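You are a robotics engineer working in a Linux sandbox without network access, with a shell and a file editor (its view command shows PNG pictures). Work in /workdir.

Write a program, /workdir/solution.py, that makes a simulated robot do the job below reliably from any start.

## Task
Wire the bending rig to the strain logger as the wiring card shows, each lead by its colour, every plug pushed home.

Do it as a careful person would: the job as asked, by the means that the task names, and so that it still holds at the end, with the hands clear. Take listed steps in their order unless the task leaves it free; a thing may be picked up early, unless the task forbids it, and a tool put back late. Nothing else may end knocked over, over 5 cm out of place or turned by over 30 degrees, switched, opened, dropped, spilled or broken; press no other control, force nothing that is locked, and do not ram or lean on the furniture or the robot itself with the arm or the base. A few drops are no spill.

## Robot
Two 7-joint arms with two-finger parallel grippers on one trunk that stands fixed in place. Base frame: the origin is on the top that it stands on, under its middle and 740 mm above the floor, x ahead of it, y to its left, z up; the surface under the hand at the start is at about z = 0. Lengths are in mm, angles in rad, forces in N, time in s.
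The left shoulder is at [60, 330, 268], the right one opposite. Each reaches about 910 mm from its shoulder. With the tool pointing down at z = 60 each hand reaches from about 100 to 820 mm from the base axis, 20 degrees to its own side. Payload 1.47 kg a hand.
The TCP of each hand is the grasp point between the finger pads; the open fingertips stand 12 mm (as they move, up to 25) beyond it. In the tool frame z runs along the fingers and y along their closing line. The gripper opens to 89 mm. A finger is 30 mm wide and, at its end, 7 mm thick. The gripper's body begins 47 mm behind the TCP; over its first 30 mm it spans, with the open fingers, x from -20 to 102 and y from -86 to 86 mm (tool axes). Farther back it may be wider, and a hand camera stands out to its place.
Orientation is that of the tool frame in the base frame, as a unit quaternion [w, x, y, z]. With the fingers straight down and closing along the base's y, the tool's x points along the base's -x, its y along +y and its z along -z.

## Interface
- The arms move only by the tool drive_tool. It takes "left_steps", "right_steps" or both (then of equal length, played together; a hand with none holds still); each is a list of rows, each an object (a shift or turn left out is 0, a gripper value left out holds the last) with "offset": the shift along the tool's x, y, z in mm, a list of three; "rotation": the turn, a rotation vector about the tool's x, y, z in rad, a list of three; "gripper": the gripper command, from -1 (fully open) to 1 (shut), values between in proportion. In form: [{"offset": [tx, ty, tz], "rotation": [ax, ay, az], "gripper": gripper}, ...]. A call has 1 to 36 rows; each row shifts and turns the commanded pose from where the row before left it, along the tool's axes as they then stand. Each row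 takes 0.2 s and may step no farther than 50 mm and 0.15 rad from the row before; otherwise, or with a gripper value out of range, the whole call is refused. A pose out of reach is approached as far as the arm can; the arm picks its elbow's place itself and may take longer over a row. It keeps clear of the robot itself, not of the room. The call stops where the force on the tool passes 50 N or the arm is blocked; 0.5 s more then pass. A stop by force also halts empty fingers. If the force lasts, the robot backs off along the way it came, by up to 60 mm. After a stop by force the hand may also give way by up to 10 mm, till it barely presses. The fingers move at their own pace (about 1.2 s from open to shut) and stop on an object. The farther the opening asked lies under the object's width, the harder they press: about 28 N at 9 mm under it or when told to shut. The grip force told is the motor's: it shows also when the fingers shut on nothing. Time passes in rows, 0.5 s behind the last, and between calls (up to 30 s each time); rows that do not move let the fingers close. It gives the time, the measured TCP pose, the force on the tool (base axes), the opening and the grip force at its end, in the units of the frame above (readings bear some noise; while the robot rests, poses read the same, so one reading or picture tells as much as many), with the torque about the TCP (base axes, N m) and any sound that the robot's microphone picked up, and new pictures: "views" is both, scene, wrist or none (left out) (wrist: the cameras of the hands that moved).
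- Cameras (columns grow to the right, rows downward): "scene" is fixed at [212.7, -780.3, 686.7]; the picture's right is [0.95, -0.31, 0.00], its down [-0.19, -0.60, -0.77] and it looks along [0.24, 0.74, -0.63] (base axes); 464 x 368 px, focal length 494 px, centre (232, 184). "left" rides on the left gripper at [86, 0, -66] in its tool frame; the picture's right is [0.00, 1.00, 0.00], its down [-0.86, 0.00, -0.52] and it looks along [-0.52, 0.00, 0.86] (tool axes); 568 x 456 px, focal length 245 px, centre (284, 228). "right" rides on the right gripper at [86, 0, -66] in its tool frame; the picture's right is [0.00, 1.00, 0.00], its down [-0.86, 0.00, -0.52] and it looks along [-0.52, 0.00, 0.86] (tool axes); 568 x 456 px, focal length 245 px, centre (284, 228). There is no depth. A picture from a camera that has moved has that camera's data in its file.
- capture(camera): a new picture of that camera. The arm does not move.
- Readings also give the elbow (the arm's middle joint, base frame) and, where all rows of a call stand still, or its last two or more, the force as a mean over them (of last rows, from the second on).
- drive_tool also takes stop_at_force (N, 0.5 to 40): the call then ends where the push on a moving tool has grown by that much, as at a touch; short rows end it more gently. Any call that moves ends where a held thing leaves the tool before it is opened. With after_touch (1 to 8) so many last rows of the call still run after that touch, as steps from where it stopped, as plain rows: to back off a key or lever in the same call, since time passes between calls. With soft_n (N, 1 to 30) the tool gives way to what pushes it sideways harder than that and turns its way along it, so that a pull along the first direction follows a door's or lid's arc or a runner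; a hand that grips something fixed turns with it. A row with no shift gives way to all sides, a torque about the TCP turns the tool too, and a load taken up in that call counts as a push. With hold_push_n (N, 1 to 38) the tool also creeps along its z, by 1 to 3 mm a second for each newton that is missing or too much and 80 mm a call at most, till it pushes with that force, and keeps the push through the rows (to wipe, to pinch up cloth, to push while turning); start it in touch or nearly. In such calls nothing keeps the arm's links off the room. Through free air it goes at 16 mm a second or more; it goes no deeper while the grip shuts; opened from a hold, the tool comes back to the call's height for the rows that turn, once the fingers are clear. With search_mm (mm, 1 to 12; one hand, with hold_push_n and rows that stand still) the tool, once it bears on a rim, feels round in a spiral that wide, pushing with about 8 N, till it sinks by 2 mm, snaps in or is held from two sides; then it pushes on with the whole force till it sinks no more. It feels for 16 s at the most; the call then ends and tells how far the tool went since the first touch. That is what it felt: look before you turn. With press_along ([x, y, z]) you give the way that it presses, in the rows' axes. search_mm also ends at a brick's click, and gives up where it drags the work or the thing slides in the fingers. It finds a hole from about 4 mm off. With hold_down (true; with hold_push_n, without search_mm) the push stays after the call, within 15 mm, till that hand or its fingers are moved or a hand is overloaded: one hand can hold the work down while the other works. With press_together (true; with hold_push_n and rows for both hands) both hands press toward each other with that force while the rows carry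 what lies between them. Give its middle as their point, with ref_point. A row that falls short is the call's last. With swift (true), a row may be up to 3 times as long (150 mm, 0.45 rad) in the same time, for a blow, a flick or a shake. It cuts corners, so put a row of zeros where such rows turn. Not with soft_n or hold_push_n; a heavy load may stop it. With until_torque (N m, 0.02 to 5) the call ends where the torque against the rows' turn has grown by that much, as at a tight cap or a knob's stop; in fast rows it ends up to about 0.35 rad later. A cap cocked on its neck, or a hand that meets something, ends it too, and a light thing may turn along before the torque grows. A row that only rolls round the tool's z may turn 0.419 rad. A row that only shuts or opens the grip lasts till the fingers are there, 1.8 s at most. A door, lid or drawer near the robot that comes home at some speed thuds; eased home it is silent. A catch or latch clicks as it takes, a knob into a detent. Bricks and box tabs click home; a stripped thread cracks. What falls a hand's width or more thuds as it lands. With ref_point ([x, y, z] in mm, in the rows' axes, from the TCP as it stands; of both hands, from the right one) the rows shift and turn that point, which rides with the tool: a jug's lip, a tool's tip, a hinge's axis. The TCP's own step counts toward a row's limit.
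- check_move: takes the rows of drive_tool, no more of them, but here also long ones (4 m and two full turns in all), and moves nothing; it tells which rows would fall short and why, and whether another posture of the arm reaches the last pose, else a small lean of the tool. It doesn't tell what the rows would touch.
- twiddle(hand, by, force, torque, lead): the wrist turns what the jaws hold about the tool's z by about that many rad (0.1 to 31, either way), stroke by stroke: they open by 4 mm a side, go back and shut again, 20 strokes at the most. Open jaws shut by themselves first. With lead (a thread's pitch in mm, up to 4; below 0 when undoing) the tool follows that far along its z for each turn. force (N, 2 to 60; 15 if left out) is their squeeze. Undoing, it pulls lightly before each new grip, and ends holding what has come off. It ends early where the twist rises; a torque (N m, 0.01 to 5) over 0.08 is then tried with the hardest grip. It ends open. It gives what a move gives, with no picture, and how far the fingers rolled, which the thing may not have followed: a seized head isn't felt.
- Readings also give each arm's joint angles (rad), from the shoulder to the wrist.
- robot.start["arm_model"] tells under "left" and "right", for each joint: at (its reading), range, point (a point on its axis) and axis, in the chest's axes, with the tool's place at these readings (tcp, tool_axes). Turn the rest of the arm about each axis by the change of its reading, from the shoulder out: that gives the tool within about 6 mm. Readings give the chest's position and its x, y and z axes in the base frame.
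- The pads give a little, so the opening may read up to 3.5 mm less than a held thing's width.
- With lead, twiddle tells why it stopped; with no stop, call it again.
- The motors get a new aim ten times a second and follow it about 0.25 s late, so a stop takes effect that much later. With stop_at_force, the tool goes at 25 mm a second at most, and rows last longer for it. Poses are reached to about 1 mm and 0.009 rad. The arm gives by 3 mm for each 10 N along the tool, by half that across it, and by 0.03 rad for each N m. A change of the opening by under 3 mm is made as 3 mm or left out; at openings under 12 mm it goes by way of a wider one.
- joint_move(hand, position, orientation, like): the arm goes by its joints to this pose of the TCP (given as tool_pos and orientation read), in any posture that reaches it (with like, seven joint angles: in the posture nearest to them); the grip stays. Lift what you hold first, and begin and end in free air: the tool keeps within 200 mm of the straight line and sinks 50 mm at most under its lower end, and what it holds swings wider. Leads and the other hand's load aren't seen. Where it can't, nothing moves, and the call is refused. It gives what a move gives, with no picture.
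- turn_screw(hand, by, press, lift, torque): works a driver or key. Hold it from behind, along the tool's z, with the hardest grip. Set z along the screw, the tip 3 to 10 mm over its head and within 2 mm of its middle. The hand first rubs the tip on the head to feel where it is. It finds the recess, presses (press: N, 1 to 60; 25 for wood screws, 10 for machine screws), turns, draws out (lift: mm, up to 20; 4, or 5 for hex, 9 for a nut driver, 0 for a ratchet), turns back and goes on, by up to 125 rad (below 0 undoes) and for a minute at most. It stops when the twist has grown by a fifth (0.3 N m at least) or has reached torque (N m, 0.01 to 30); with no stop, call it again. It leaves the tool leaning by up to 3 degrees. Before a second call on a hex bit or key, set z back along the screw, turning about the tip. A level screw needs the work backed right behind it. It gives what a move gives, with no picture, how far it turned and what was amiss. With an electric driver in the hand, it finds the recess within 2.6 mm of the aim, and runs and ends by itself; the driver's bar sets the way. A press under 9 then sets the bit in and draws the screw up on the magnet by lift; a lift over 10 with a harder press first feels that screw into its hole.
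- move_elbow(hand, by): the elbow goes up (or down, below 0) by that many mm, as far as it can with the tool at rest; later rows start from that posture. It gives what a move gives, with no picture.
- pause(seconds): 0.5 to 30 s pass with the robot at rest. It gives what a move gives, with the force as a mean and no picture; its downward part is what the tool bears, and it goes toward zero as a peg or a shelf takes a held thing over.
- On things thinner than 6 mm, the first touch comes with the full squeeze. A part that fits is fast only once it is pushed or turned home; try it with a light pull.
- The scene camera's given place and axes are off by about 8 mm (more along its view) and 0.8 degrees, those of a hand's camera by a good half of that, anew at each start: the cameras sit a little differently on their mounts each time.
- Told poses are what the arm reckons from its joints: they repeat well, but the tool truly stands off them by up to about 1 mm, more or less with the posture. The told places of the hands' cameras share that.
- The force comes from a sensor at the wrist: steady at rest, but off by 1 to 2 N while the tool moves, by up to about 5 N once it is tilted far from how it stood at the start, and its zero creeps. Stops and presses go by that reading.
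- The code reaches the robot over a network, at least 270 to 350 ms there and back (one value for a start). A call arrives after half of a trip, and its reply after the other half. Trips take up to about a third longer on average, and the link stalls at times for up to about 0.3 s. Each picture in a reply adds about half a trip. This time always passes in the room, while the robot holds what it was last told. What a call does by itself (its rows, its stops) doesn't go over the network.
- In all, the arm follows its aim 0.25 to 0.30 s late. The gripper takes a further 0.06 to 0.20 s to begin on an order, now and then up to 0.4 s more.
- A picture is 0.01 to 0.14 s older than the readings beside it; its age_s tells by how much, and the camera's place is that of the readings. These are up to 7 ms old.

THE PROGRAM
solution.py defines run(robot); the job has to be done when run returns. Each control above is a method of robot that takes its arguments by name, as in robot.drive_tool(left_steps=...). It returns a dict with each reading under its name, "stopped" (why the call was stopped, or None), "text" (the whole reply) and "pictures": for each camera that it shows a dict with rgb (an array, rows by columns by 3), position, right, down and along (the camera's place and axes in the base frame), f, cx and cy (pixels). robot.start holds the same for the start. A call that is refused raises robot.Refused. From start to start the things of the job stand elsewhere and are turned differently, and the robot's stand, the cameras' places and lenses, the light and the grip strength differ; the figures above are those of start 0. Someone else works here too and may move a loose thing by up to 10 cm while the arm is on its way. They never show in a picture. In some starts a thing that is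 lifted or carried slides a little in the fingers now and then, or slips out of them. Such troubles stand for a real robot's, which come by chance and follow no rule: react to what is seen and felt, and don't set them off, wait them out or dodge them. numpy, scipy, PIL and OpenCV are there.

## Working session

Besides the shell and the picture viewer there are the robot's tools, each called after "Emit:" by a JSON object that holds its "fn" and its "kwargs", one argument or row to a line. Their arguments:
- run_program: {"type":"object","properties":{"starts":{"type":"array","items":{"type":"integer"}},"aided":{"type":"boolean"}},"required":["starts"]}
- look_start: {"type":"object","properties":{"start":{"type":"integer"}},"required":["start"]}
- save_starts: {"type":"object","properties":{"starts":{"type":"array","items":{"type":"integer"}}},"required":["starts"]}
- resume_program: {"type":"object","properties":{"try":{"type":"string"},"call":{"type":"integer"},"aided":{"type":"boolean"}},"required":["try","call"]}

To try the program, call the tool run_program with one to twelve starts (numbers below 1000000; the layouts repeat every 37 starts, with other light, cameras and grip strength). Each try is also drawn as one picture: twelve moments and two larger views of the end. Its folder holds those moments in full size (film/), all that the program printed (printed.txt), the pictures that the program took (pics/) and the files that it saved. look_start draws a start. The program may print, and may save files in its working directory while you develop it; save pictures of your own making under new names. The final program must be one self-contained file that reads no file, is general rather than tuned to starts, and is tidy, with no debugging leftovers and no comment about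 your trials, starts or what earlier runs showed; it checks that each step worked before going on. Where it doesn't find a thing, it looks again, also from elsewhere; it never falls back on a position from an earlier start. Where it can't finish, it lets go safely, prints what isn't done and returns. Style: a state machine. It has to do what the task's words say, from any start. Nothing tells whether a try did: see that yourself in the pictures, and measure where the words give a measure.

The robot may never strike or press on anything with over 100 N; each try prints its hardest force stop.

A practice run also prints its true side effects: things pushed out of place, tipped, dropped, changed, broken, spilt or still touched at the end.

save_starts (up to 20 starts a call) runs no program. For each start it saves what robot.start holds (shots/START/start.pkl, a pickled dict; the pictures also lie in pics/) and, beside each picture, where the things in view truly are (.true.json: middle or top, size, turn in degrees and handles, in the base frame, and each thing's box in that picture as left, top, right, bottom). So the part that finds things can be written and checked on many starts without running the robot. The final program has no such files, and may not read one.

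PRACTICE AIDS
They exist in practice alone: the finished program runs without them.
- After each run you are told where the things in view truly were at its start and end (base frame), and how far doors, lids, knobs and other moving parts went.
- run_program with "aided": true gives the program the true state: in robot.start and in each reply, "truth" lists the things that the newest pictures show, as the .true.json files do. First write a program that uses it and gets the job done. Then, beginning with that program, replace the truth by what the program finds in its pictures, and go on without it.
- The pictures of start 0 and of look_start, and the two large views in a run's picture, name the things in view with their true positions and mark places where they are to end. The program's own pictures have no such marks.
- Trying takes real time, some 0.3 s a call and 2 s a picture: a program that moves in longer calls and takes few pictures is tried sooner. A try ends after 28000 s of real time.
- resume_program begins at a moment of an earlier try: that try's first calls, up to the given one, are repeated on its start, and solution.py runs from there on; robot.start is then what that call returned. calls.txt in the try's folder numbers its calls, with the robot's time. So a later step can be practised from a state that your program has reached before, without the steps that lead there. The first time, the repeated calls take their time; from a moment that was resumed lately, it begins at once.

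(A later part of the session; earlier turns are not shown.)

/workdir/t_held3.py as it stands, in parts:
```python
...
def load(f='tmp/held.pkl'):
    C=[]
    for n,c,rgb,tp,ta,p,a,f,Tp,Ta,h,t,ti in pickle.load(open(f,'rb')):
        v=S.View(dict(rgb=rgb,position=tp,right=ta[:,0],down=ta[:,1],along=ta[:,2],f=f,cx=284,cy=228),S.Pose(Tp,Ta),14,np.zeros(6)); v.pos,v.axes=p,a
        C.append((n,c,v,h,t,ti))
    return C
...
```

```bash
cd /workdir && cat parts/60_job.py
```

```text
# ---------------------------------------------------------------- the job

# Viewpoints of a hand: x, y toward its own side, z, yaw toward its own side and lean in degrees.
SEARCH_POINTS = ((300, 180, 220, 0, 25), (250, 140, 260, 0, 30), (340, 280, 240, 5, 25), (380, 120, 240, 0, 30))
SURVEY_POINTS = ((370, 200, 285, 0, -15), (320, 380, 250, 90, -10), (320, 200, 250, 80, -10), (300, 170, 280, 0, -15))
REST_POINT = (380, 240, 290, 0, 0)
UNWINDING_POINT = (330, 220, 320, 0, 0)
# The same, but x and y count from the middle of the instrument's front.
CALIBRATION_POINTS = ((-110, 0, 170, 0, 20), (-75, 55, 110, -8, 30), (-80, -55, 110, 0, 30), (-110, -10, 125, 60, 15),
                      (-90, -100, 125, 45, 10), (-90, 0, 100, 30, 3), (-70, 20, 110, 0, 4))
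# For the card: how far back and aside from over the logger, z and lean.
CARD_POINTS = ((40, 0, 330, 45), (0, 0, 340, 45), (0, -70, 380, 40), (20, 70, 380, 40), (80, 0, 330, 48),
               (40, -200, 360, 42), (40, -300, 360, 42))
# Where a pin feels for its hole: to the left of and above the place where the hole was seen.
PROBES = ((0, 0), (0, 1.5), (0, -1.5), (1.4, 0), (-1.4, 0), (0, 3), (0, -3), (1.3, 1.7), (-1.3, 1.7), (1.3, -1.7),
          (-1.3, -1.7), (0, 4.5), (0, -4.5), (2.8, 0.8), (-2.8, 0.8), (2.8, -0.8), (-2.8, -0.8))

CRUISE_HEIGHT = 110.0
HAUL_HEIGHT = 85.0
HOIST_HEIGHT = 570.0    # a lead that is held this high hangs free
SNAG_FORCE = 9.0
ENTERED_GAP = 7.5       # a plug that shows less of its pin is in the hole
HOME_GAP = 1.7          # a plug that shows more of its pin is not home
SURE_SCORE = 0.63       # a plug that shows less clearly may be something else
NO_GRASP_RISK = 10.0    # in the units of a grasp's cost: of a plug that can't be taken where it lies
COVERED_RISK = 6.0      # and of one that will come under a finished lead
MOST_SETBACKS = 20      # for each lead
MOST_INTERRUPTIONS = 20


class State(Enum):
    FIND_INSTRUMENTS = auto()
    READ_CARD = auto()
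    SURVEY = auto()
    CHOOSE = auto()
    SHIFT = auto()
    PICK = auto()
    CARRY = auto()
    GIVE_BACK = auto()
    INSERT = auto()
    PRESS_HOME = auto()
    UNPLUG = auto()
    HOIST = auto()
    PUT_DOWN = auto()
    INSPECT = auto()
    RECOVER = auto()
    FINISH = auto()


def viewpoint(hand, x, y, z, yaw, lean, instrument=None):
    side = SIDE[hand]
    if instrument is None:
        return Pose(np.array([x, side * y, z], float), tool_axes(side * deg(yaw), deg(lean)))
    return Pose(instrument.point(x, side * y, z), tool_axes(instrument.yaw + side * deg(yaw), deg(lean)))


class Job:
    """Each state is the method of its name, which returns the next state."""

    def __init__(self, robot):
        self.robot = robot
        self.arms = Arms(robot)
        self.bench = Bench()
        self.chosen = []
        self.held = {}
        self.setbacks = Counter()
        self.awkward = None     # the end whose plug is to be shifted or unplugged
        self.shifts = Counter()  # of each end since the last plug went in
        self.hoisted = None     # the colour of the lead that was last laid out afresh
        self.interruptions = 0
        self.phantoms = []

    def run(self):
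        state = State.FIND_INSTRUMENTS
        while state and self.interruptions <= MOST_INTERRUPTIONS + 5:
            trace('STATE', state.name)
            try:
                state = getattr(self, state.name.lower())()
            except (Interrupted, self.robot.Refused):
                self.interruptions += 1
                state = State.RECOVER
        self.report()

    # ------------------------------------------------------------ getting about

    def route(self, hand, goal, lowest=CRUISE_HEIGHT):
        """Up, across and down to goal, as high as it takes to pass over what stands between."""
        start = self.arms.pose(hand)
        opening, margin = (14, 25) if hand in self.held else (30, 12)
        half_turn = turn((wrist_turn(hand, goal.yaw) - wrist_turn(hand, start.yaw)) / 2 * UP)
        for floor in np.arange(lowest, 330, 15):
            up, over = (pose.at_height(max(pose.pos[2], floor)) for pose in (start, goal))
            half = Pose(up.pos, half_turn @ up.axes).steps_to(Pose(over.pos, half_turn.T @ over.axes), 999, 9, 2)[0]
            if all(self.bench.clearance(pose, opening) > margin
                   for pose in [up, *up.steps_to(half, 20), *half.steps_to(over, 20)]):
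                break
        return [up, half, over, goal]

    def travel(self, goals, openings=None):
        self.arms.move({hand: self.route(hand, goal) for hand, goal in goals.items()}, openings=openings)

    def haul(self, goals, lowest=HAUL_HEIGHT):
        """Travels with a lead: slowly, and no farther if its cord catches."""
        self.arms.move({hand: self.route(hand, goal, lowest) for hand, goal in goals.items()}, stop_at_force=SNAG_FORCE)

    def make_room(self, hand, poses):
        """Takes the other hand aside if it is near where this one will work."""
        other = OTHER[hand]
        needed = max(SIDE[other] * pose.pos[1] for pose in poses) + 300
        if other not in self.held and SIDE[other] * self.arms.pose(other).pos[1] < needed:
            aside = np.clip(needed + 30, 300, 640)
            self.travel({other: viewpoint(other, 420 - 0.3 * aside, aside, 300, 20, 0)})

    def clear_above(self, pose):
        while self.bench.clearance(pose, 30) < 14:
            pose = pose.shifted(5 * UP)
        return pose

    def look_from(self, hand, pose, opening=20):
        self.make_room(hand, [pose])
        self.travel({hand: self.clear_above(pose)}, {hand: opening})
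        return self.arms.look(hand)

    def let_go(self, hand, opening):
        self.held.pop(hand, None)
        self.arms.grip(hand, opening)
        self.arms.withdraw(hand, self.arms.pose(hand).shifted(45 * UP))

    def rise(self, hand):
        """Draws an empty hand slowly up. A cord that has caught on the fingers is given slack till it comes off."""
        arms, low = self.arms, self.arms.pose(hand)
        for opening in (0, 50, 0):
            if low.pos[2] > 220 or not arms.feel(hand, arms.pose(hand).at_height(230), gently=0):
                return
            slack = 40 * unit(arms.force(hand) * FLAT)
            trace('HOOKED', hand, arms.pose(hand).pos, arms.force(hand))
            arms.feel(hand, self.clear_above(arms.pose(hand).shifted(slack).at_height(60)), gently=0, force=SNAG_FORCE)
            arms.grip(hand, opening)

    def untwist(self):
        """Brings the arms, whose hands are high and face ahead, into their best posture."""
        for hand in filter(self.arms.twisted, HANDS):
            with suppress(self.robot.Refused):
                self.arms.unwind(hand, viewpoint(hand, *UNWINDING_POINT))
                trace('UNWOUND', hand, self.arms.readings[hand + "_joint angles"])

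    def work_free(self, hand):
        """Takes an arm that has stuck at a joint's stop a little way to where it can rise again."""
        pose = self.arms.pose(hand)
        outward = 40 * unit(pose.pos * FLAT - [SHOULDER[0], SIDE[hand] * SHOULDER[1], 0])
        for turned, shift in itertools.product(deg([0, 25, -25]), (0, outward)):
            goal = self.clear_above(Pose(pose.pos + shift + 20 * UP, tool_axes(pose.yaw + turned)))
            if self.arms.reaches(hand, [goal, goal.shifted(60 * UP)]):
                self.arms.feel(hand, goal, gently=0, force=SNAG_FORCE)
                trace('worked free', hand, turned, shift, self.arms.readings[hand + "_joint angles"])
                return

    # ------------------------------------------------------------ the instruments and the card

    def find_instruments(self):
        self.untwist()
        greenness = {}
        for hand in HANDS:
            for point in SEARCH_POINTS:
                view = self.look_from(hand, viewpoint(hand, *point), FULL_OPENING)
                places = [place for rings, place in socket_rows(view) if rings.min() > 0.2 and SIDE[hand] * place[1] > 0]
                if places:
                    self.bench.instruments[hand] = Instrument("logger", places[0])
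                    greenness[hand] = front_greenness(view, places[0])
                    break
            else:
                return State.FINISH
        self.bench.instruments[max(greenness, key=greenness.get)].kind = "rig"
        for hand in HANDS:
            self.calibrate_hand(hand)
        return State.READ_CARD

    def calibrate_hand(self, hand):
        """Finds how the hand's camera sits, and where its instrument stands, from several views of the rings."""
        instrument, views, seen, miss = self.bench.instruments[hand], [], [], np.inf
        for point in CALIBRATION_POINTS:
            pose = self.clear_above(viewpoint(hand, *point, instrument))
            if self.arms.reaches(hand, self.route(hand, pose)):
                views.append(self.look_from(hand, pose))
                seen += ring_sightings(views[-1], instrument, range(SOCKETS), 12)
                if seen:
                    self.arms.mounts[hand], instrument.place, miss = calibrate(seen, instrument, self.arms.mounts[hand])
        trace('cal', hand, len(views), len(seen), miss, self.arms.mounts[hand] * [1, 1, 1, 57, 57, 57], instrument.place * [1, 1, 57.3])
        if len(seen) < 12 or miss > 0.8:
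            raise Interrupted("the sockets were not seen well")
        instrument.labels = label_pictures(views, instrument)

    def locate(self, view, instrument):
        free = self.bench.free_sockets(instrument)
        return track(view, instrument, free) or relocate(view, instrument, free)

    def check_instruments(self):
        """Looks for an instrument anew if none of the latest views shows it in its place."""
        for hand, instrument in self.bench.instruments.items():
            if not self.bench.in_place(instrument):
                for point in SEARCH_POINTS:
                    if self.locate(self.look_from(hand, viewpoint(hand, *point), FULL_OPENING), instrument):
                        break
                trace('PIC relocated', hand, instrument.place * [1, 1, 57.3])

    def read_card(self):
        """Reads the card from one place after another till the readings together leave no doubt."""
        instruments = self.bench.instruments
        hand = next(hand for hand in HANDS if instruments[hand].kind == "logger")
        x, y = min(instruments[hand].place[0] + 70, 450), SIDE[hand] * instruments[hand].place[1]
        readings, sureness = [], 0.0
        for back, aside, z, lean in CARD_POINTS:
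            view = self.look_from(hand, viewpoint(hand, x - back, y + aside, z, 0, lean), FULL_OPENING)
            if (reading := card_reading(view, instruments.values())) is not None:
                readings.append(reading)
                sockets, _, leads = zip(*map(best_pairing, np.sum(readings, axis=0)))
                sureness = min(leads)
            trace('PIC card', len(readings), '%.3f' % sureness)
            if sureness > 0.07:
                break
        if sureness < 0.02:
            return State.FINISH
        self.bench.ends = [End(colour, instruments[side], int(pairing[number]), side)
                           for number, colour in enumerate(COLOURS) for side, pairing in zip(instruments, sockets)]
        trace('wiring', [(e.colour[0], e.socket) for e in self.bench.ends], dev_save(self))
        return State.SURVEY

    # ------------------------------------------------------------ finding and choosing plugs

    def open_ends(self):
        return [end for end in self.bench.ends if not end.socketed and self.setbacks[end.colour] < MOST_SETBACKS]

    def survey(self):
        """Looks for the loose plugs from two places, and from further ones while any is missing."""
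        wanted = Counter(end.colour for end in self.open_ends())
        if not wanted:
            return State.INSPECT
        self.bench.views, sighted = [], {colour: [] for colour in wanted}
        for number, point in enumerate(SURVEY_POINTS):
            self.travel({hand: viewpoint(hand, *point) for hand in HANDS}, dict.fromkeys(HANDS, 20))
            for hand in HANDS:
                self.arms.raise_elbow(hand)
                view = self.arms.look(hand)
                trace('PIC survey')
                self.bench.views.append(view)
                for colour in wanted:
                    sighted[colour] += lying_plugs(view, colour, self.bench.solids(), view.pos, 380)
            best = {colour: self.likeliest(sighted[colour])[:count] for colour, count in wanted.items()}
            if number == 0:
                self.untwist()
            elif all(len(plugs) == wanted[colour] and plugs[-1].score > SURE_SCORE for colour, plugs in best.items()):
                break
        self.check_instruments()
        for colour, plugs in best.items():
            ends = [end for end in self.open_ends() if end.colour == colour]
            for end in ends:
                end.plug = max(plugs, key=lambda plug: SIDE[end.hand] * plug.along(60)[1], default=None)
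                if end.plug and len(plugs) < len(ends) and SIDE[end.hand] * end.plug.along(60)[1] < 0:
                    end.plug = None
            trace('seen', colour, [e.plug and (*e.plug.centre[:2].round().astype(int).tolist(), round(e.plug.yaw * 57.3), round(e.plug.score * 100)) for e in ends])
        return State.CHOOSE

    def likeliest(self, plugs):
        """The distinct plugs among these sightings that can be of one lead; those count less where none was found."""
        def credit(plug):
            return plug.score - 0.08 * sum(np.linalg.norm(plug.centre - spot) < 12 for spot in self.phantoms)

        plugs = [plug for plug in plugs if credit(plug) > 0.45 and not self.bench.behind_instruments(plug.centre)]
        plugs = distinct(sorted(plugs, key=credit, reverse=True))
        return [plug for plug in plugs if np.linalg.norm(plug.centre - plugs[0].centre) < LEAD_LENGTH + 25]

    def urgency(self, colour):
        """A lead that is begun, lies on top or near the instruments goes early, one that has given trouble late."""
        ends = self.bench.lead(colour)
        distance = np.mean([self.bench.instrument_distance(end.plug.centre) for end in ends if end.plug])
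        begun = colour == self.hoisted or any(end.socketed for end in ends)
        return 100 * begun - 0.03 * distance - 4 * self.setbacks[colour]

    def choose(self):
        """Has plugs shifted that lie badly or would come under a finished lead; then takes the next lead."""
        bench = self.bench
        lying = [end for end in self.open_ends() if end.plug]
        if not lying:
            return State.INSPECT
        bench.plan_order({end.colour: self.urgency(end.colour) for end in lying})
        first = bench.order[0]
        trace('lead', first, ''.join(c[0] for c in bench.order))
        lying.sort(key=lambda end: (bench.order.index(end.colour), -bench.awkwardness(end)))
        options = {end: self.first_in_reach(bench.barrel_grasps(end)) for end in lying if end.colour == first}
< truncated lines 292-502 >
                self.choose_tilt(grasp)
        goals = {hand: self.over_socket(grasp) for hand, grasp in self.held.items()}
        first = next(iter(goals))
        if len(goals) == 2:
            second = goals[OTHER[first]]
            lacking = max(250 - (goals["left"].pos - goals["right"].pos)[1], 0)
            goals[OTHER[first]] = self.clear_above(second.shifted(-SIDE[first] * lacking * leftward(second.yaw)))
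        else:
            self.make_room(first, goals.values())
        try:
            self.haul(goals)
        except Slipped:
            self.interruptions += 1
            return State.CARRY
        except Interrupted:
            trace('SNAG', [self.arms.force(h) for h in goals], [self.arms.pose(h).pos for h in goals])
            return State.GIVE_BACK
        return State.INSERT

    def give_back(self):
        """Lays one plug of a lead that has caught back where it was taken, to draw the lead out by the other."""
        self.haul({hand: grasp.pose.shifted(10 * UP) for hand, grasp in self.held.items()}, lowest=0)
        grasps = list(self.held.values())
        grasp = grasps[self.setbacks[grasps[0].end.colour] % len(grasps)]
        self.note_miss(grasp)
        self.set_down(grasp)
        grasp.end.plug, self.awkward = None, self.bench.partner(grasp.end)
        return State.UNPLUG if self.awkward.socketed else State.CARRY

    def fit_to_insert(self, view, grasp):
        """Whether the right plug is held, with no other cord, and so that the hand can bring it to its seat."""
        seat, colour = grasp.end.seat(), grasp.end.colour
        hand = grasp.pose_for(seat.centre, seat.yaw, grasp.tilt).to_base(gripper_surface(14))
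        plug = Plug(view.tool.to_base(grasp.plug.centre), view.tool.axes @ grasp.plug.axis)
        trace('fit', plug_colour(view, plug), fouled(view, colour, plug), self.bench.instrument_distance(hand).min())
        return (plug_colour(view, plug) == colour and not fouled(view, colour, plug)
                and grasp.plug.centre[2] < FINGERTIP + 0.5 and self.bench.instrument_distance(hand).min() > -6)

    def gap(self, grasp):
        """How far the tip of a held plug's pin is from where it will be when the plug is home."""
        tip = self.arms.pose(grasp.hand).to_base(grasp.plug.along(PIN_TIP))
        return grasp.end.gap(tip) + PIN_TIP

    def enter_hole(self, grasp):
        """Feels for the hole with the pin, where it should be and then round about; True if the pin is in."""
        arms, hand, instrument = self.arms, grasp.hand, grasp.end.instrument
        arms.move({hand: [self.before_socket(grasp, 14).at_height(arms.pose(hand).pos[2] - 10),
                          self.before_socket(grasp, 7)]}, 10)
        for left, up in PROBES[:5 + 6 * grasp.tries]:
            offset = left * leftward(instrument.yaw) + up * UP
            arms.move({hand: [self.before_socket(grasp, 4).shifted(offset)]})
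            arms.feel(hand, self.before_socket(grasp, BARREL_END - PIN_TIP).shifted(offset), gently=20, force=6)
            gap = self.gap(grasp)
            trace('feel', (left, up), gap, arms.force(hand))
            if gap > ENTERED_GAP and "snap" not in arms.heard:
                gap -= arms.push(hand, instrument.inward, most=9.5, room=gap - ENTERED_GAP)[1]
            if self.lost(grasp):
                return False
            if gap < ENTERED_GAP or "snap" in arms.heard:
                return True
            trace('RIM', gap)
            arms.move({hand: [arms.pose(hand).shifted((self.gap(grasp) - 20) * instrument.inward)]}, 3)
        return False

    def insert(self):
        """Checks the socket's place and the hold on the plug, feels the pin into the hole and pushes it home."""
        arms = self.arms
        self.forget_lost()
        if not self.held:
            return State.CARRY
        hand, grasp = next(iter(self.held.items()))
        end, view = grasp.end, arms.look(hand)
        expected = end.seat().centre
        located = self.locate(view, end.instrument)
        seen = held_plug(view, grasp.taken)
        trace('PIC held', end.colour, hand, 'track', located, end.seat().centre - expected, 'hold', grasp.taken.centre, 'seen', seen.centre, np.degrees(np.arcsin(seen.axis[2])), seen.score, 'gap', arms.opening(hand), dev_hold(end.colour, arms.pose(hand)))
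        grasp.plug = seen if seen.score > 0.38 and grasp.tries % 2 == 0 else grasp.taken
        if np.linalg.norm(end.seat().centre - expected) > 8:
            return State.CARRY
        if not self.fit_to_insert(view, grasp):
            self.setbacks[end.colour] += 1
            return State.PUT_DOWN
        arms.heard = ""
        if not (located and self.enter_hole(grasp)):
            self.setbacks[end.colour] += 1
            grasp.tries += 1
            return State.CARRY if grasp.tries < 3 else State.PUT_DOWN
        if "snap" not in arms.heard:
            arms.push(hand, end.instrument.inward, most=22, room=np.clip(self.gap(grasp), 3, 10) + 0.5)
        end.socketed, end.home, end.plug = True, "snap" in arms.heard, None
        self.shifts.clear()
        trace('INSERTED', end.colour, end.hand, end.home, arms.force(hand))
        self.let_go(hand, 26)
        return State.CARRY

    def look_at_socket(self, end, aside=0):
        """A view from above the socket; None if the instrument is not to be found in it."""
        left = end.instrument.socket_offset(end.socket) + aside
        outward = max(15 - np.degrees(wrist_room(end.hand, end.seat(), 0)), 0)
        pose = viewpoint(end.hand, -20, SIDE[end.hand] * left + outward, 140, outward, 0, end.instrument)
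        view = self.look_from(end.hand, pose, 70)
        return view if self.locate(view, end.instrument) else None

    def press_home(self):
        """Presses a plug that did not snap in from behind, where it can't slide through the fingers."""
        end = self.unfinished()[0]
        self.setbacks[end.colour] += 2
        plug = self.look_at_plug(end)
        if not plug:
            return State.CARRY
        gap = end.gap(plug.centre)
        if end.presses >= 2 and gap > HOME_GAP:
            self.awkward = end
            return State.UNPLUG
        end.presses += 1
        if self.grip_socketed(end, plug, BOOT_GRIP_POINT) > 5:
            force, _ = self.push_steadied(end, plug.axis, most=37, room=gap + 5)
            end.home = "snap" in self.arms.heard or force > 30 and gap < HOME_GAP
            trace('PRESSED', end.colour, end.hand, end.home, force)
        self.let_go(end.hand, 24)
        return State.CARRY

    def unplug(self):
        """Draws a plug out again: one that will not go home, or one whose lead's other plug is out of reach."""
        arms, end = self.arms, self.awkward
        hand, end.presses = end.hand, 0
        plug = self.look_at_plug(end)
        if not plug:
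            return State.CARRY
        if self.grip_socketed(end, plug, GRIP_POINT) > 11:
            pose = arms.pose(hand)
            self.hold(Grasp(end, "barrel", hand, pose, 26, 0, tilt=0.0), plug)
            if self.push_steadied(end, -plug.axis, most=30, room=16)[1] > 14:
                end.socketed = end.home = False
                arms.withdraw(hand, pose.shifted(-30 * plug.axis))
                trace('UNPLUGGED', end.colour, hand, arms.opening(hand))
                return State.PUT_DOWN if self.bench.partner(end).socketed else State.HOIST
        self.let_go(hand, 24)
        return State.CARRY

    def look_at_plug(self, end):
        """The plug in that end's socket. If there is none to be seen, that is looked into."""
        view = self.look_at_socket(end)
        plug = view and socketed_plug(view, end.colour, end.seat())
        trace('PIC press', end.colour, end.hand, plug and end.gap(plug.centre))
        if not plug:
            self.judge(end)
        return plug

    def grip_socketed(self, end, plug, grip_point):
        """Shuts the fingers on a plug in its socket and returns their opening; 0 if they did not get there."""
        axes = tool_axes(plug.yaw, GRIP_LEAN, self.bench.tilts(end, end.hand)[0])
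        pose = Pose.placing(grip_point, plug.centre, axes)
        self.travel({end.hand: pose.shifted(40 * UP - 3 * plug.axis)}, {end.hand: 24})
        return 0 if self.arms.feel(end.hand, pose, gently=0, force=6) else self.arms.grip(end.hand, 0)

    def push_steadied(self, end, way, most, room):
        """Pushes or pulls a socketed plug while the other hand keeps the light logger from sliding."""
        other = OTHER[end.hand]
        clear = end.instrument.kind == "logger" and self.steady(other, end)
        self.arms.heard = ""
        outcome = self.arms.push(end.hand, way, most, room)
        if clear:
            self.arms.withdraw(other, clear)
        return outcome

    def steady(self, hand, end):
        """Holds the logger down near that end's socket. Returns the pose to withdraw to, or None."""
        logger, side = end.instrument, SIDE[hand]
        axes = tool_axes(logger.yaw + side * np.pi / 2, deg(-38))
        for aside, depth in ((55, 65), (80, 75), (110, 85)):
            left = np.clip(logger.socket_offset(end.socket) + side * aside, -125, 125)
            pose = Pose.placing(np.array([-15, 0, FINGERTIP]), logger.point(depth, left, LOGGER_HEIGHT), axes)
            near, clear = pose.shifted(15 * UP), pose.shifted(15 * UP - 90 * axes[:, 2])
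            way = [*self.route(hand, clear), near]
            if self.arms.reaches(hand, [*way, pose]):
                self.arms.move({hand: way}, 25, {hand: 25})
                if self.arms.feel(hand, pose.shifted(-8 * UP), gently=20):
                    self.arms.hold_down(hand, 25)
                trace('STEADY', aside, self.arms.pose(hand).pos - pose.pos, self.arms.force(hand))
                return clear
        trace('NO STEADY')
        return None

    def hoist(self):
        """Lifts a lead by one plug till the other hangs clear of all that it lay among, and lays it out afresh."""
        hand, grasp = next(iter(self.held.items()))
        grasp.end, far = sorted(self.bench.lead(grasp.end.colour), key=lambda end: end.hand != hand)
        self.setbacks[far.colour] += 2
        self.hoisted, far.plug, side = far.colour, None, SIDE[hand]
        self.shifts.clear()
        spots = np.array([(x, -side * 50, PLUG_RADIUS) for x in range(140, 281, 10)])
        x = spots[np.argmin(self.bench.place_costs(far, spots, np.full(len(spots), -side * np.pi / 2))
                            + self.bench.dangers(far, spots)), 0]
        top = viewpoint(hand, x, 50, HOIST_HEIGHT, 90, 0)
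        self.make_room(hand, [top])
        with suppress(Interrupted):
            self.haul({hand: top})
        trace('PIC hoisted', hand, self.arms.pose(hand).pos, self.arms.force(hand), self.arms.call("capture", camera="scene") and '')
        self.haul_to_free_place(grasp, np.array([290, side * 430, 0]))
        self.set_down(grasp)
        return State.CARRY

    def put_down(self):
        """Lays one held plug in a free place, to be taken afresh."""
        self.forget_lost()
        if self.held:
            hand, grasp = next(iter(self.held.items()))
            try:
                if grasp.tilt is not None:
                    self.haul_to_free_place(grasp, grasp.end.seat().along(-120))
                    self.note_miss(grasp)
            finally:
                self.set_down(grasp)
        return State.CARRY

    def haul_to_free_place(self, grasp, near):
        """Brings a held plug over the best place about that point, with its pin toward the hand's side."""
        yaw = SIDE[grasp.hand] * deg(75)
        grasp.end.plug = Plug(near * FLAT + PLUG_RADIUS * UP, heading(yaw))
        grasp.pose = grasp.pose_for(grasp.end.plug.centre, yaw)
        grasp.pose = grasp.pose.shifted(self.bench.best_shift(grasp, grasp.end)[0])
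        goal = self.clear_above(grasp.pose.shifted(55 * UP))
        self.make_room(grasp.hand, [goal])
        self.haul({grasp.hand: goal})

    def recover(self):
        """After a move that went wrong: frees the wrists, has what is held laid down and draws the hands up."""
        for hand in HANDS:
            if hand not in self.held:
                self.arms.grip(hand, max(self.arms.opening(hand), 24))
            if self.arms.at_stop(hand):
                self.work_free(hand)
        if self.held:
            return State.PUT_DOWN
        for hand in HANDS:
            self.rise(hand)
            pose = self.arms.pose(hand)
            self.arms.feel(hand, pose.shifted(60 * unit(viewpoint(hand, *REST_POINT).pos - pose.pos)), gently=0)
        if self.interruptions > MOST_INTERRUPTIONS:
            return State.FINISH
        return State.CARRY if self.bench.ends else State.FIND_INSTRUMENTS

    # ------------------------------------------------------------ the end

    def inspect(self):
        """Looks at every socket, more closely if it is not as believed, and takes up again what is amiss."""
        for hand in HANDS:
            ends = sorted((end for end in self.bench.ends if end.hand == hand), key=lambda end: end.socket)
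            for group in (ends[:3], ends[3:]):
                view = self.look_at_socket(group[1])
                trace('PIC inspect', hand, bool(view))
                for end in group:
                    if not self.as_believed(view, end):
                        self.judge(end)
        if self.unfinished():
            return State.PRESS_HOME
        return self.after_setback(self.open_ends()[0].colour) if self.open_ends() else State.FINISH

    @staticmethod
    def as_believed(view, end):
        plug = view and socketed_plug(view, end.colour, end.seat())
        trace('  seat', end.colour, end.home, plug and end.gap(plug.centre), plug and plug.score)
        return end.home and end.gap(plug.centre) < HOME_GAP if plug else not end.socketed

    def judge(self, end):
        """Settles by closer looks whether a doubtful plug is home, only started or not in its socket."""
        views = list(filter(None, (self.look_at_socket(end, aside) for aside in (-12, 12))))
        gaps = [end.gap(plug.centre) for view in views if (plug := socketed_plug(view, end.colour, end.seat()))]
        trace('judge', end.colour, end.hand, len(views), gaps)
        if views:
            end.socketed = bool(gaps)
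            end.home = end.home and end.socketed and np.mean(gaps) < HOME_GAP

    def finish(self):
        if self.bench.instruments:
            self.travel({hand: viewpoint(hand, *REST_POINT) for hand in HANDS})
        return None

    def report(self):
        if not self.bench.ends:
            print("Not done: no lead is plugged in, as the instruments or the wiring card could not be made out.")
        for end in self.bench.ends:
            if not end.home:
                print(f"Not done: the {end.colour} lead is not home in socket {end.socket + 1} of the {end.instrument.kind}.")


def run(robot):
    Job(robot).run()
```

```bash
cd /workdir && cat parts/50_arms.py
```

```text
# ---------------------------------------------------------------- the arms

class Interrupted(Exception):
    """A move did not run as planned."""


class Slipped(Interrupted):
    """Something left the fingers: what was held, or only a cord that was caught with it."""


def grip_command(opening):
    return float(np.clip(1 - 2 * opening / FULL_OPENING, -1, 1))


class Arms:
    """The robot's controls in terms of poses, with its latest readings."""

    MOST_ROWS = 36

    def __init__(self, robot):
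        self.robot = robot
        self.readings = dict(robot.start)
        self.mounts = {hand: np.zeros(6) for hand in HANDS}
        self.heard = ""

    def call(self, control, **arguments):
        reply = getattr(self.robot, control)(**arguments)
        self.readings.update(reply)
        self.heard += str(reply.get("heard") or "")
        return reply

    def pose(self, hand):
        w, x, y, z = self.readings[hand + "_orientation"]
        return Pose(np.array(self.readings[hand + "_tool_pos"], float), Rotation.from_quat([x, y, z, w]).as_matrix())

    def force(self, hand):
        return np.array(self.readings[hand + "_ft_force"], float)

    def opening(self, hand):
        return self.readings[hand + "_finger_gap"]

    def rows(self, ways, stride, swing=0.14):
        """Rows that take each hand through its poses, all hands reaching theirs together."""
        last = {hand: self.pose(hand) for hand in ways}
        rows = {hand: [] for hand in ways}
        for goals in zip(*ways.values()):
            count = max(len(last[hand].steps_to(goal, stride, swing)) for hand, goal in zip(ways, goals))
            for hand, goal in zip(ways, goals):
                for pose in last[hand].steps_to(goal, stride, swing, count):
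                    rotation = Rotation.from_matrix(last[hand].axes.T @ pose.axes).as_rotvec()
                    rows[hand].append({"offset": last[hand].to_tool(pose.pos).tolist(), "rotation": rotation.tolist()})
                    last[hand] = pose
        return rows

    def drive(self, rows, **options):
        """Plays the rows of one hand or both; returns why they were stopped, or None."""
        for first in range(0, max(map(len, rows.values())), self.MOST_ROWS):
            steps = {hand + "_steps": each[first:first + self.MOST_ROWS] for hand, each in rows.items()}
            stopped = self.call("drive_tool", **steps, **options)["stopped"]
            if stopped:
                return stopped
        return None

    def move(self, ways, stride=35.0, openings=None, **options):
        """A move through free air."""
        rows = self.rows(ways, stride)
        for hand, opening in (openings or {}).items():
            rows[hand][0]["gripper"] = grip_command(opening)
        stopped = self.drive(rows, **options)
        if stopped and "left the tool" in stopped:
            self.call("pause", seconds=0.5)
            raise Slipped(stopped)
        if stopped or any(np.linalg.norm(self.pose(hand).pos - way[-1].pos) > 8 for hand, way in ways.items()):
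            trace('INTERRUPTED', stopped or [l for l in self.readings["text"].split('\n') if 'out of reach' in l])
            raise Interrupted(stopped or "the arm fell short")

    def feel(self, hand, goal, gently, force=4.0):
        """Moves toward goal till something is touched, the last stretch gently; True if it was."""
        start = self.pose(hand)
        gap = goal.pos - start.pos
        stretch = unit(gap) * min(gently, np.linalg.norm(gap))
        rows = self.rows({hand: [goal.shifted(-stretch)]}, 5.0)[hand]
        count = int(np.linalg.norm(stretch) / 1.5) + 1
        return bool(self.drive({hand: rows + [{"offset": (stretch @ goal.axes / count).tolist()}] * count},
                               stop_at_force=force))

    def hold_down(self, hand, force):
        """Presses on what the hand stands on, till the hand is next moved."""
        self.drive({hand: [{}] * 8}, hold_push_n=force, hold_down=True, press_along=(-UP @ self.pose(hand).axes).tolist())

    def push(self, hand, way, most, room):
        """Pushes harder step by step, till a snap is heard, the force is at its most or the room is used up.

        The arm sags as it pushes, so each step also rises, and gives way to what is felt from the side.
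        Returns the last force and how far the hand went.
        """
        start, force, slope = self.pose(hand).pos, np.zeros(3), way + 0.32 * way[0] * UP
        for _ in range(14):
            step = 2.5 * slope + np.clip(0.2 * (force - (force @ way) * way), -1, 1)
            stopped = self.drive({hand: [{"offset": (step @ self.pose(hand).axes / 2).tolist()}] * 2 + [{}]})
            force, went = self.force(hand), (self.pose(hand).pos - start) @ way
            trace('  step', went, force @ np.column_stack([way, np.cross(UP, way), UP]))
            if stopped or "snap" in self.heard or -force @ way > most or went > room:
                break
        ease = 0.45 * min(force @ way, 0) * slope
        self.drive({hand: [{"offset": (ease @ self.pose(hand).axes / 3).tolist()}] * 3})
        return -force @ way, went

    def withdraw(self, hand, goal):
        """Moves off whatever the hand was pressing on."""
        self.drive(self.rows({hand: [goal]}, 15.0))

    def reaches(self, hand, way):
        rows = self.rows({hand: way}, 500.0, 1.5)[hand]
        return "would fall short" not in self.robot.check_move(**{hand + "_steps": rows})["text"]

    def grip(self, hand, opening):
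        self.drive({hand: [{"gripper": grip_command(opening)}, {}]})
        return self.opening(hand)

    def look(self, hand):
        picture = self.call("capture", camera=hand)["pictures"][hand]
        return View(picture, self.pose(hand), self.opening(hand), self.mounts[hand])

    def raise_elbow(self, hand):
        if self.readings[hand + "_elbow"][2] < 490:
            trace('elbow', hand, self.readings[hand + "_elbow"])
            self.call("move_elbow", hand=hand, by=555 - self.readings[hand + "_elbow"][2])

    def at_stop(self, hand):
        """Whether one of the joints that turn about their link is at the end of its range."""
        return np.abs(self.readings[hand + "_joint angles"][::2]).max() > 2.95

    def twisted(self, hand):
        """Whether the shoulder or the wrist is turned the way round in which it soon meets a stop."""
        angles = self.readings[hand + "_joint angles"]
        return angles[2] > 1.3 or angles[6] > 0

    def unwind(self, hand, goal):
        """Goes from one high pose to another, into the posture that leaves shoulder and wrist room to turn."""
        x, y, z, w = Rotation.from_matrix(goal.axes).as_quat().tolist()
        self.call("joint_move", hand=hand, position=goal.pos.tolist(), orientation=[w, x, y, z],
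                  like=[0.9, -0.6, -0.3, 2.4, -0.2, 1.2, -2.2])
```

```bash
cd /workdir && sed -n 288,505p parts/60_job.py
```

```text
        first = bench.order[0]
        trace('lead', first, ''.join(c[0] for c in bench.order))
        lying.sort(key=lambda end: (bench.order.index(end.colour), -bench.awkwardness(end)))
        options = {end: self.first_in_reach(bench.barrel_grasps(end)) for end in lying if end.colour == first}
        grasps = list(filter(None, options.values()))
        for end, grasp in options.items():
            trace('choose', end.colour, end.hand, grasp and (grasp.hand, grasp.opening, round(float(grasp.cost), 2)), bench.instrument_distance(end.plug.centre))
            if not grasp:
                end.bad_places.append(end.plug.centre)
            if self.shifts[end] < (4 if grasps else 9) and self.plan_shift(end, grasp.cost if grasp else NO_GRASP_RISK):
                return State.SHIFT
        untaken = [end for end in bench.lead(first) if not end.socketed and not options.get(end)]
        if not grasps or any(not self.shifts[end] for end in untaken) and self.setbacks[first] < 3:
            return self.after_setback(first)
        for end in lying[len(options):]:
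            if not untaken and self.shifts[end] < 3 and bench.covered(end, first) and self.plan_shift(end, COVERED_RISK):
                return State.SHIFT
        for end in untaken:
            end.plug = None     # its lead is hoisted by the other plug
        apart = sum(SIDE[grasp.hand] * grasp.pose.pos[1] for grasp in grasps)
        self.chosen = grasps if apart > 280 and all(grasp.hand == grasp.end.hand for grasp in grasps) else grasps[:1]
        return State.PICK

    def after_setback(self, colour):
        """A plug of that lead can't be had. It is sought again; then the other plug is drawn out to hoist it by."""
        self.setbacks[colour] += 3
        self.hoisted = None
        self.awkward = next((end for end in self.bench.lead(colour) if end.socketed), None)
        return State.UNPLUG if self.awkward and 6 <= self.setbacks[colour] <= 15 else State.SURVEY

    def hover(self, grasp):
        return self.clear_above(grasp.pose.shifted(70 * UP))

    def first_in_reach(self, grasps):
        """The best grasp that the arm gets to. Doubtful ones count only once the lead has given trouble."""
        return next((grasp for grasp in grasps[:8] if grasp.cost < max(self.setbacks[grasp.end.colour] - 5, 4.5)
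                     and self.arms.reaches(grasp.hand, [*self.route(grasp.hand, self.hover(grasp)), grasp.pose])), None)

    def plan_shift(self, end, risk):
        """Chooses a grasp on a plug, its cord or the lead's other plug to move it by, if that lessens its risk."""
        bench, partner = self.bench, self.bench.partner(end)
        if risk < 1 + self.shifts[end]:
            return False
        choices = [bench.end_grasps(end)]
        if end.plug.score > SURE_SCORE:
            choices += [bench.cord_grasps(end), bench.end_grasps(partner) if partner.plug else []]
        awkwardness, profits = bench.awkwardness(end), {}
        for grasp in filter(None, map(self.first_in_reach, choices)):
            unexplained = max(4 * risk - awkwardness, 0) * (grasp.end is end)
            share = (bench.best_shift(grasp, end)[1] + unexplained - 4) / max(awkwardness, 4 * risk)
            profits[grasp] = risk * min(share, 1) - (grasp.cost - 1) - (grasp.end is partner) - 0.3 * self.shifts[end]
        trace('shift options', end.colour, end.hand, round(float(awkwardness)), [(g.kind, g.end.hand[0], g.hand[0], round(float(g.cost), 1), round(float(c), 1)) for g, c in profits.items()])
        best = max(profits, key=profits.get, default=None)
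        self.awkward, self.chosen = end, [best]
        return bool(best) and profits[best] > min(10 - self.setbacks[end.colour], 0) * (risk == NO_GRASP_RISK)

    # ------------------------------------------------------------ taking hold

    def approach(self):
        if len(self.chosen) == 1:
            self.make_room(self.chosen[0].hand, [self.chosen[0].pose])
        self.travel({grasp.hand: self.hover(grasp) for grasp in self.chosen},
                    {grasp.hand: grasp.opening for grasp in self.chosen})

    def look_closer(self, grasp):
        """The grasp, corrected by a look from just above; None if the plug is not there any more."""
        end, view = grasp.end, self.arms.look(grasp.hand)
        plugs = [plug for plug in lying_plugs(view, end.colour, self.bench.solids(), end.plug.centre, 50)
                 if plug.score > 0.42]
        trace('PIC close', end.colour, grasp.hand, [((p.centre - end.plug.centre)[:2], round(wrap(p.yaw - end.plug.yaw) * 57), round(p.score * 100)) for p in plugs[:2]])
        if not plugs:
            self.phantoms.append(end.plug.centre)
            return None
        end.plug = max(plugs, key=lambda plug: plug.score - 0.004 * np.linalg.norm(plug.along(15) - end.plug.along(15)))
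        self.bench.views.append(view)
        options = self.bench.barrel_grasps(end) if grasp.kind == "barrel" else self.bench.end_grasps(end)
        return next((option for option in options if option.hand == grasp.hand
                     and abs(wrap(option.pose.yaw - grasp.pose.yaw)) < deg(40)), None)

    def take(self, grasp):
        """Feels its way down and shuts the fingers; True if they then hold what they should, just off the table."""
        arms, hand, width = self.arms, grasp.hand, GRIP_WIDTH[grasp.kind]
        arms.move({hand: [self.hover(grasp)]}, 15, {hand: grasp.opening})
        touched = arms.feel(hand, grasp.pose.shifted(-4 * UP), gently=14)
        trace('down', grasp.end.colour, hand, grasp.kind, 'cost', grasp.cost, 'touched', touched, 'off', arms.pose(hand).pos - grasp.pose.pos, arms.force(hand))
        if arms.pose(hand).pos[2] - grasp.pose.pos[2] < {"barrel": 4.0, "ends": 7.0, "cord": 2.0}[grasp.kind]:
            arms.move({hand: [arms.pose(hand).shifted(0.8 * touched * UP)]})
            gap = arms.grip(hand, width - 4 if grasp.kind == "ends" else 0)
            trace('gap', gap, arms.force(hand), arms.pose(hand).pos[2])
            if grasp.kind != "cord" and gap < width - 3:
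                self.phantoms.append(grasp.end.plug.centre)
            elif 1.2 < gap < width + 1.3:
                self.hold(grasp, grasp.end.plug)
                arms.move({hand: [grasp.pose.shifted(7 * UP)]}, 4)
                return True
        self.let_go(hand, grasp.opening)
        self.rise(hand)
        return False

    def hold(self, grasp, plug):
        """Notes that the hand, where it stands, has taken hold of that plug."""
        pose = grasp.pose = self.arms.pose(grasp.hand)
        grasp.plug = grasp.taken = Plug(pose.to_tool(plug.centre) * [1, 0, 1], unit(plug.axis @ pose.axes * [1, 0, 1]))
        self.held[grasp.hand] = grasp

    def note_miss(self, grasp):
        self.bench.missed.append(grasp)
        self.setbacks[grasp.end.colour] += 1

    def count_shift(self):
        self.shifts[self.awkward] += 1
        self.setbacks[self.awkward.colour] += self.shifts[self.awkward] > 3

    def shift(self):
        """Moves a plug that can't be taken by its barrel, or would be in the way, to a better place."""
        self.approach()
        arms, grasp = self.arms, self.chosen[0]
        hand = grasp.hand
        if grasp.kind == "ends":
            grasp = self.look_closer(grasp)
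        if not grasp or not self.take(grasp):
            self.note_miss(self.chosen[0])
            return State.SURVEY
        self.count_shift()
        move = self.bench.best_shift(grasp, self.awkward)[0]
        lift = (55 if self.bench.crosses_arch(grasp, move) else 14) * UP
        trace('shift by', move, 'from', grasp.pose.pos, 'lift', lift[2])
        self.make_room(hand, [grasp.pose.shifted(move)])
        way = [grasp.pose.shifted(stage + lift) for stage in (0, *detours(grasp, move))]
        if arms.drive(arms.rows({hand: way}, 5), stop_at_force=6):
            trace('CAUGHT', arms.pose(hand).pos, arms.force(hand))
            self.note_miss(grasp)
            arms.move({hand: arms.pose(hand).steps_to(grasp.pose.shifted(7 * UP), 30)[:1]}, 10)
        self.set_down(grasp)
        return State.SURVEY

    def set_down(self, grasp):
        """Lowers what is held straight to the table and leaves it there."""
        self.arms.feel(grasp.hand, self.arms.pose(grasp.hand).at_height(grasp.pose.pos[2] + 1), gently=8)
        self.let_go(grasp.hand, grasp.opening)
        self.rise(grasp.hand)

    def pick(self):
        """Takes both plugs of a lead before lifting either, so that neither is dragged about."""
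        self.approach()
        for planned in self.chosen:
            grasp = self.look_closer(planned)
            if not grasp or not self.take(grasp):
                self.note_miss(planned)
                for other in list(self.held.values()):
                    self.set_down(other)
                return State.SURVEY
        with suppress(Slipped):
            self.draw_clear()
        return State.CARRY

    def draw_clear(self):
        """Backs the held plugs' pins from under any cord, lifts them and brings them in front of the instruments."""
        ways = {}
        for hand, grasp in self.held.items():
            instrument, pose = grasp.end.instrument, self.arms.pose(hand)
            backed = pose.shifted(-22 * heading(pose.yaw))
            if self.bench.clearance(backed, 14) > 4 and self.arms.reaches(hand, [backed]):
                pose = backed
            out = -max(instrument.local(pose.pos)[0] + 55, 0) * instrument.inward
            ways[hand] = [pose, pose.shifted(40 * UP), pose.shifted(40 * UP + out)]
        self.arms.move(ways, stop_at_force=SNAG_FORCE)

    # ------------------------------------------------------------ plugging in

    def lost(self, grasp):
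        return self.arms.opening(grasp.hand) < GRIP_WIDTH[grasp.kind] - 3

    def forget_lost(self):
        for hand, grasp in list(self.held.items()):
            if self.lost(grasp):
                trace('LOST', hand, grasp.end.colour, self.arms.opening(hand))
                self.setbacks[grasp.end.colour] += 1
                grasp.end.plug = None
                self.let_go(hand, 26)

    def before_socket(self, grasp, distance):
        seat = grasp.end.seat()
        return grasp.pose_for(seat.along(BARREL_END - PIN_TIP - distance), seat.yaw, grasp.tilt)

    def over_socket(self, grasp):
        """Where a held plug waits and is looked at; on every other try nearer the instrument's middle."""
        instrument = grasp.end.instrument
        aside = -55 * (grasp.tries % 2) * np.sign(instrument.socket_offset(grasp.end.socket)) * leftward(instrument.yaw)
        return self.clear_above(self.before_socket(grasp, 30).shifted(aside).at_height(CRUISE_HEIGHT))

    def choose_tilt(self, grasp):
        """Takes the best tilt with which the arm gets to the socket and away again."""
        tilts = self.bench.tilts(grasp.end, grasp.hand)
        for grasp.tilt in [*tilts[:3], tilts[0]]:
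            home = self.before_socket(grasp, BARREL_END - PIN_TIP)
            if self.arms.reaches(grasp.hand, [*self.route(grasp.hand, self.over_socket(grasp)), home, home.shifted(60 * UP)]):
                break
        trace('tilt', grasp.end.colour, grasp.hand, np.degrees(grasp.tilt), np.degrees(tilts[:3]))

    def unfinished(self):
        """The plugs that are in their sockets but not home."""
        return [end for end in self.bench.ends
                if end.socketed and not end.home and self.setbacks[end.colour] < MOST_SETBACKS + 4]

    def carry(self):
        """Brings what is held over its socket; a second hand waits aside if the sockets are close."""
        self.forget_lost()
        if not self.held:
            return State.PRESS_HOME if self.unfinished() else State.SURVEY
        for grasp in self.held.values():
            partner = self.bench.partner(grasp.end)
            if not (partner.socketed or partner.plug):
                return State.HOIST
            if grasp.tilt is None:
                self.choose_tilt(grasp)
        goals = {hand: self.over_socket(grasp) for hand, grasp in self.held.items()}
        first = next(iter(goals))
```

```bash
cd /workdir && sed -n 136,145p runs/034_start3709/calls.txt | cut -c1-700; sed -n 130,137p runs/034_start3700/calls.txt | cut -c1-700
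```

```text
136 238.0 s drive_tool
137 239.4 s drive_tool
138 241.1 s drive_tool
139 242.6 s drive_tool
140 244.0 s drive_tool
141 245.3 s drive_tool
142 246.9 s drive_tool
143 248.4 s drive_tool
144 250.1 s drive_tool
145 250.4 s capture
130 251.0 s drive_tool
131 252.6 s drive_tool
132 254.5 s drive_tool
133 255.6 s drive_tool
134 257.1 s drive_tool
135 258.6 s drive_tool
136 260.1 s drive_tool
137 261.8 s drive_tool
```

```bash
cd /workdir && cat > fs.py <<'E'
import pickle,sys,numpy as np
np.set_printoptions(precision=2,suppress=True,linewidth=200)
L=pickle.load(open(f'runs/{sys.argv[1]}/log.pkl','rb'))
print(type(L),len(L))
a,b=int(sys.argv[2]),int(sys.argv[3])
e=L[a]
print(type(e), e.keys() if isinstance(e,dict) else [type(x) for x in e])
E
python3 fs.py 034_start3709 138 143; cat parts/dev_rec.py 2>/dev/null | head -80; cat build.sh
```

```text
<class 'tuple'> 3


import pickle as _pickle, sys as _sys, time as _time, traceback as _tb
class _Rec:
    def __init__(s, robot):
        s.r=robot; s.Refused=robot.Refused; s.n={}; s.f=open('log.pkl','wb'); s.k=0
        s.start=robot.start; s.dump('start',{},robot.start); s.truth=robot.start.get('truth')
    def dump(s,name,kw,r):
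        r=dict(r); pics={}
        for c,p in (r.get('pictures') or {}).items():
            pics[c]={k:v for k,v in p.items() if k!='rgb'}; pics[c]['idx']=s.n.get(c,0); s.n[c]=s.n.get(c,0)+1
        r['pictures']=pics; _pickle.dump((name,kw,r),s.f); s.f.flush()
    def __getattr__(s,name):
        def f(**kw):
            s.k+=1
            if s.__dict__.get('t',0)>3400: raise SystemError('dev time cap')
            try: r=getattr(s.r,name)(**kw)
            except s.Refused as e:
                s.dump(name,kw,{'refused':str(e)}); trace('REFUSED',name,str(e)[:200]); raise
            s.dump(name,kw,r); s.truth=r.get('truth',s.truth); s.t=r.get('time',s.__dict__.get('t',0))
            if r.get('heard'): trace('heard',r['heard'])
            st=r.get('stopped')
            if st and 'as much as was asked' not in st and 'sank and bears' not in st: trace('STOP',st[:130])
            return r
        return f
_REC=[None]; _OUT=[None]
def trace(*a):
    np.set_printoptions(precision=1,suppress=True,linewidth=200)
    r=_REC[0]
    print('[%d %.0f]'%(r.k,r.__dict__.get('t',0)),*[round(float(v),2) if isinstance(v,(float,np.floating)) else v for v in a],file=_OUT[0],flush=True)
def dev_save(job):
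    _pickle.dump((job.arms.mounts,{h:i.place for h,i in job.bench.instruments.items()}),open('cal.pkl','wb'))
def dev_hold(colour,pose):
    T=[t for t in _REC[0].truth or [] if t['name']==colour+' plug']
    if not T: return ''
    t=min(T,key=lambda t:np.linalg.norm(pose.pos-t['centre']))
    return 'TRUE %s %s'%(pose.to_tool(t['centre'])+[1.5,0,0],t['tilt'])
_run=run
def run(robot):
    _OUT[0]=open('out.txt','w'); _REC[0]=_Rec(robot); t=_time.time()
    try: _run(_REC[0])
    except Exception: trace('CRASH',_tb.format_exc()); print('CRASH',_tb.format_exc()[-300:])
    trace('END real %.0f cpu %.0f'%(_time.time()-t,_time.process_time()))
#!/bin/sh
# dev build: with traces and recorder
cd /workdir; cat parts/[0-9]*.py parts/dev_rec.py > solution.py; python3 -m pyflakes solution.py 2>/dev/null; python3 -c "import solution"Traceback (most recent call last):
  File "/workdir/fs.py", line 6, in <module>
    e=L[a]
      ~^^^
IndexError: tuple index out of range
```

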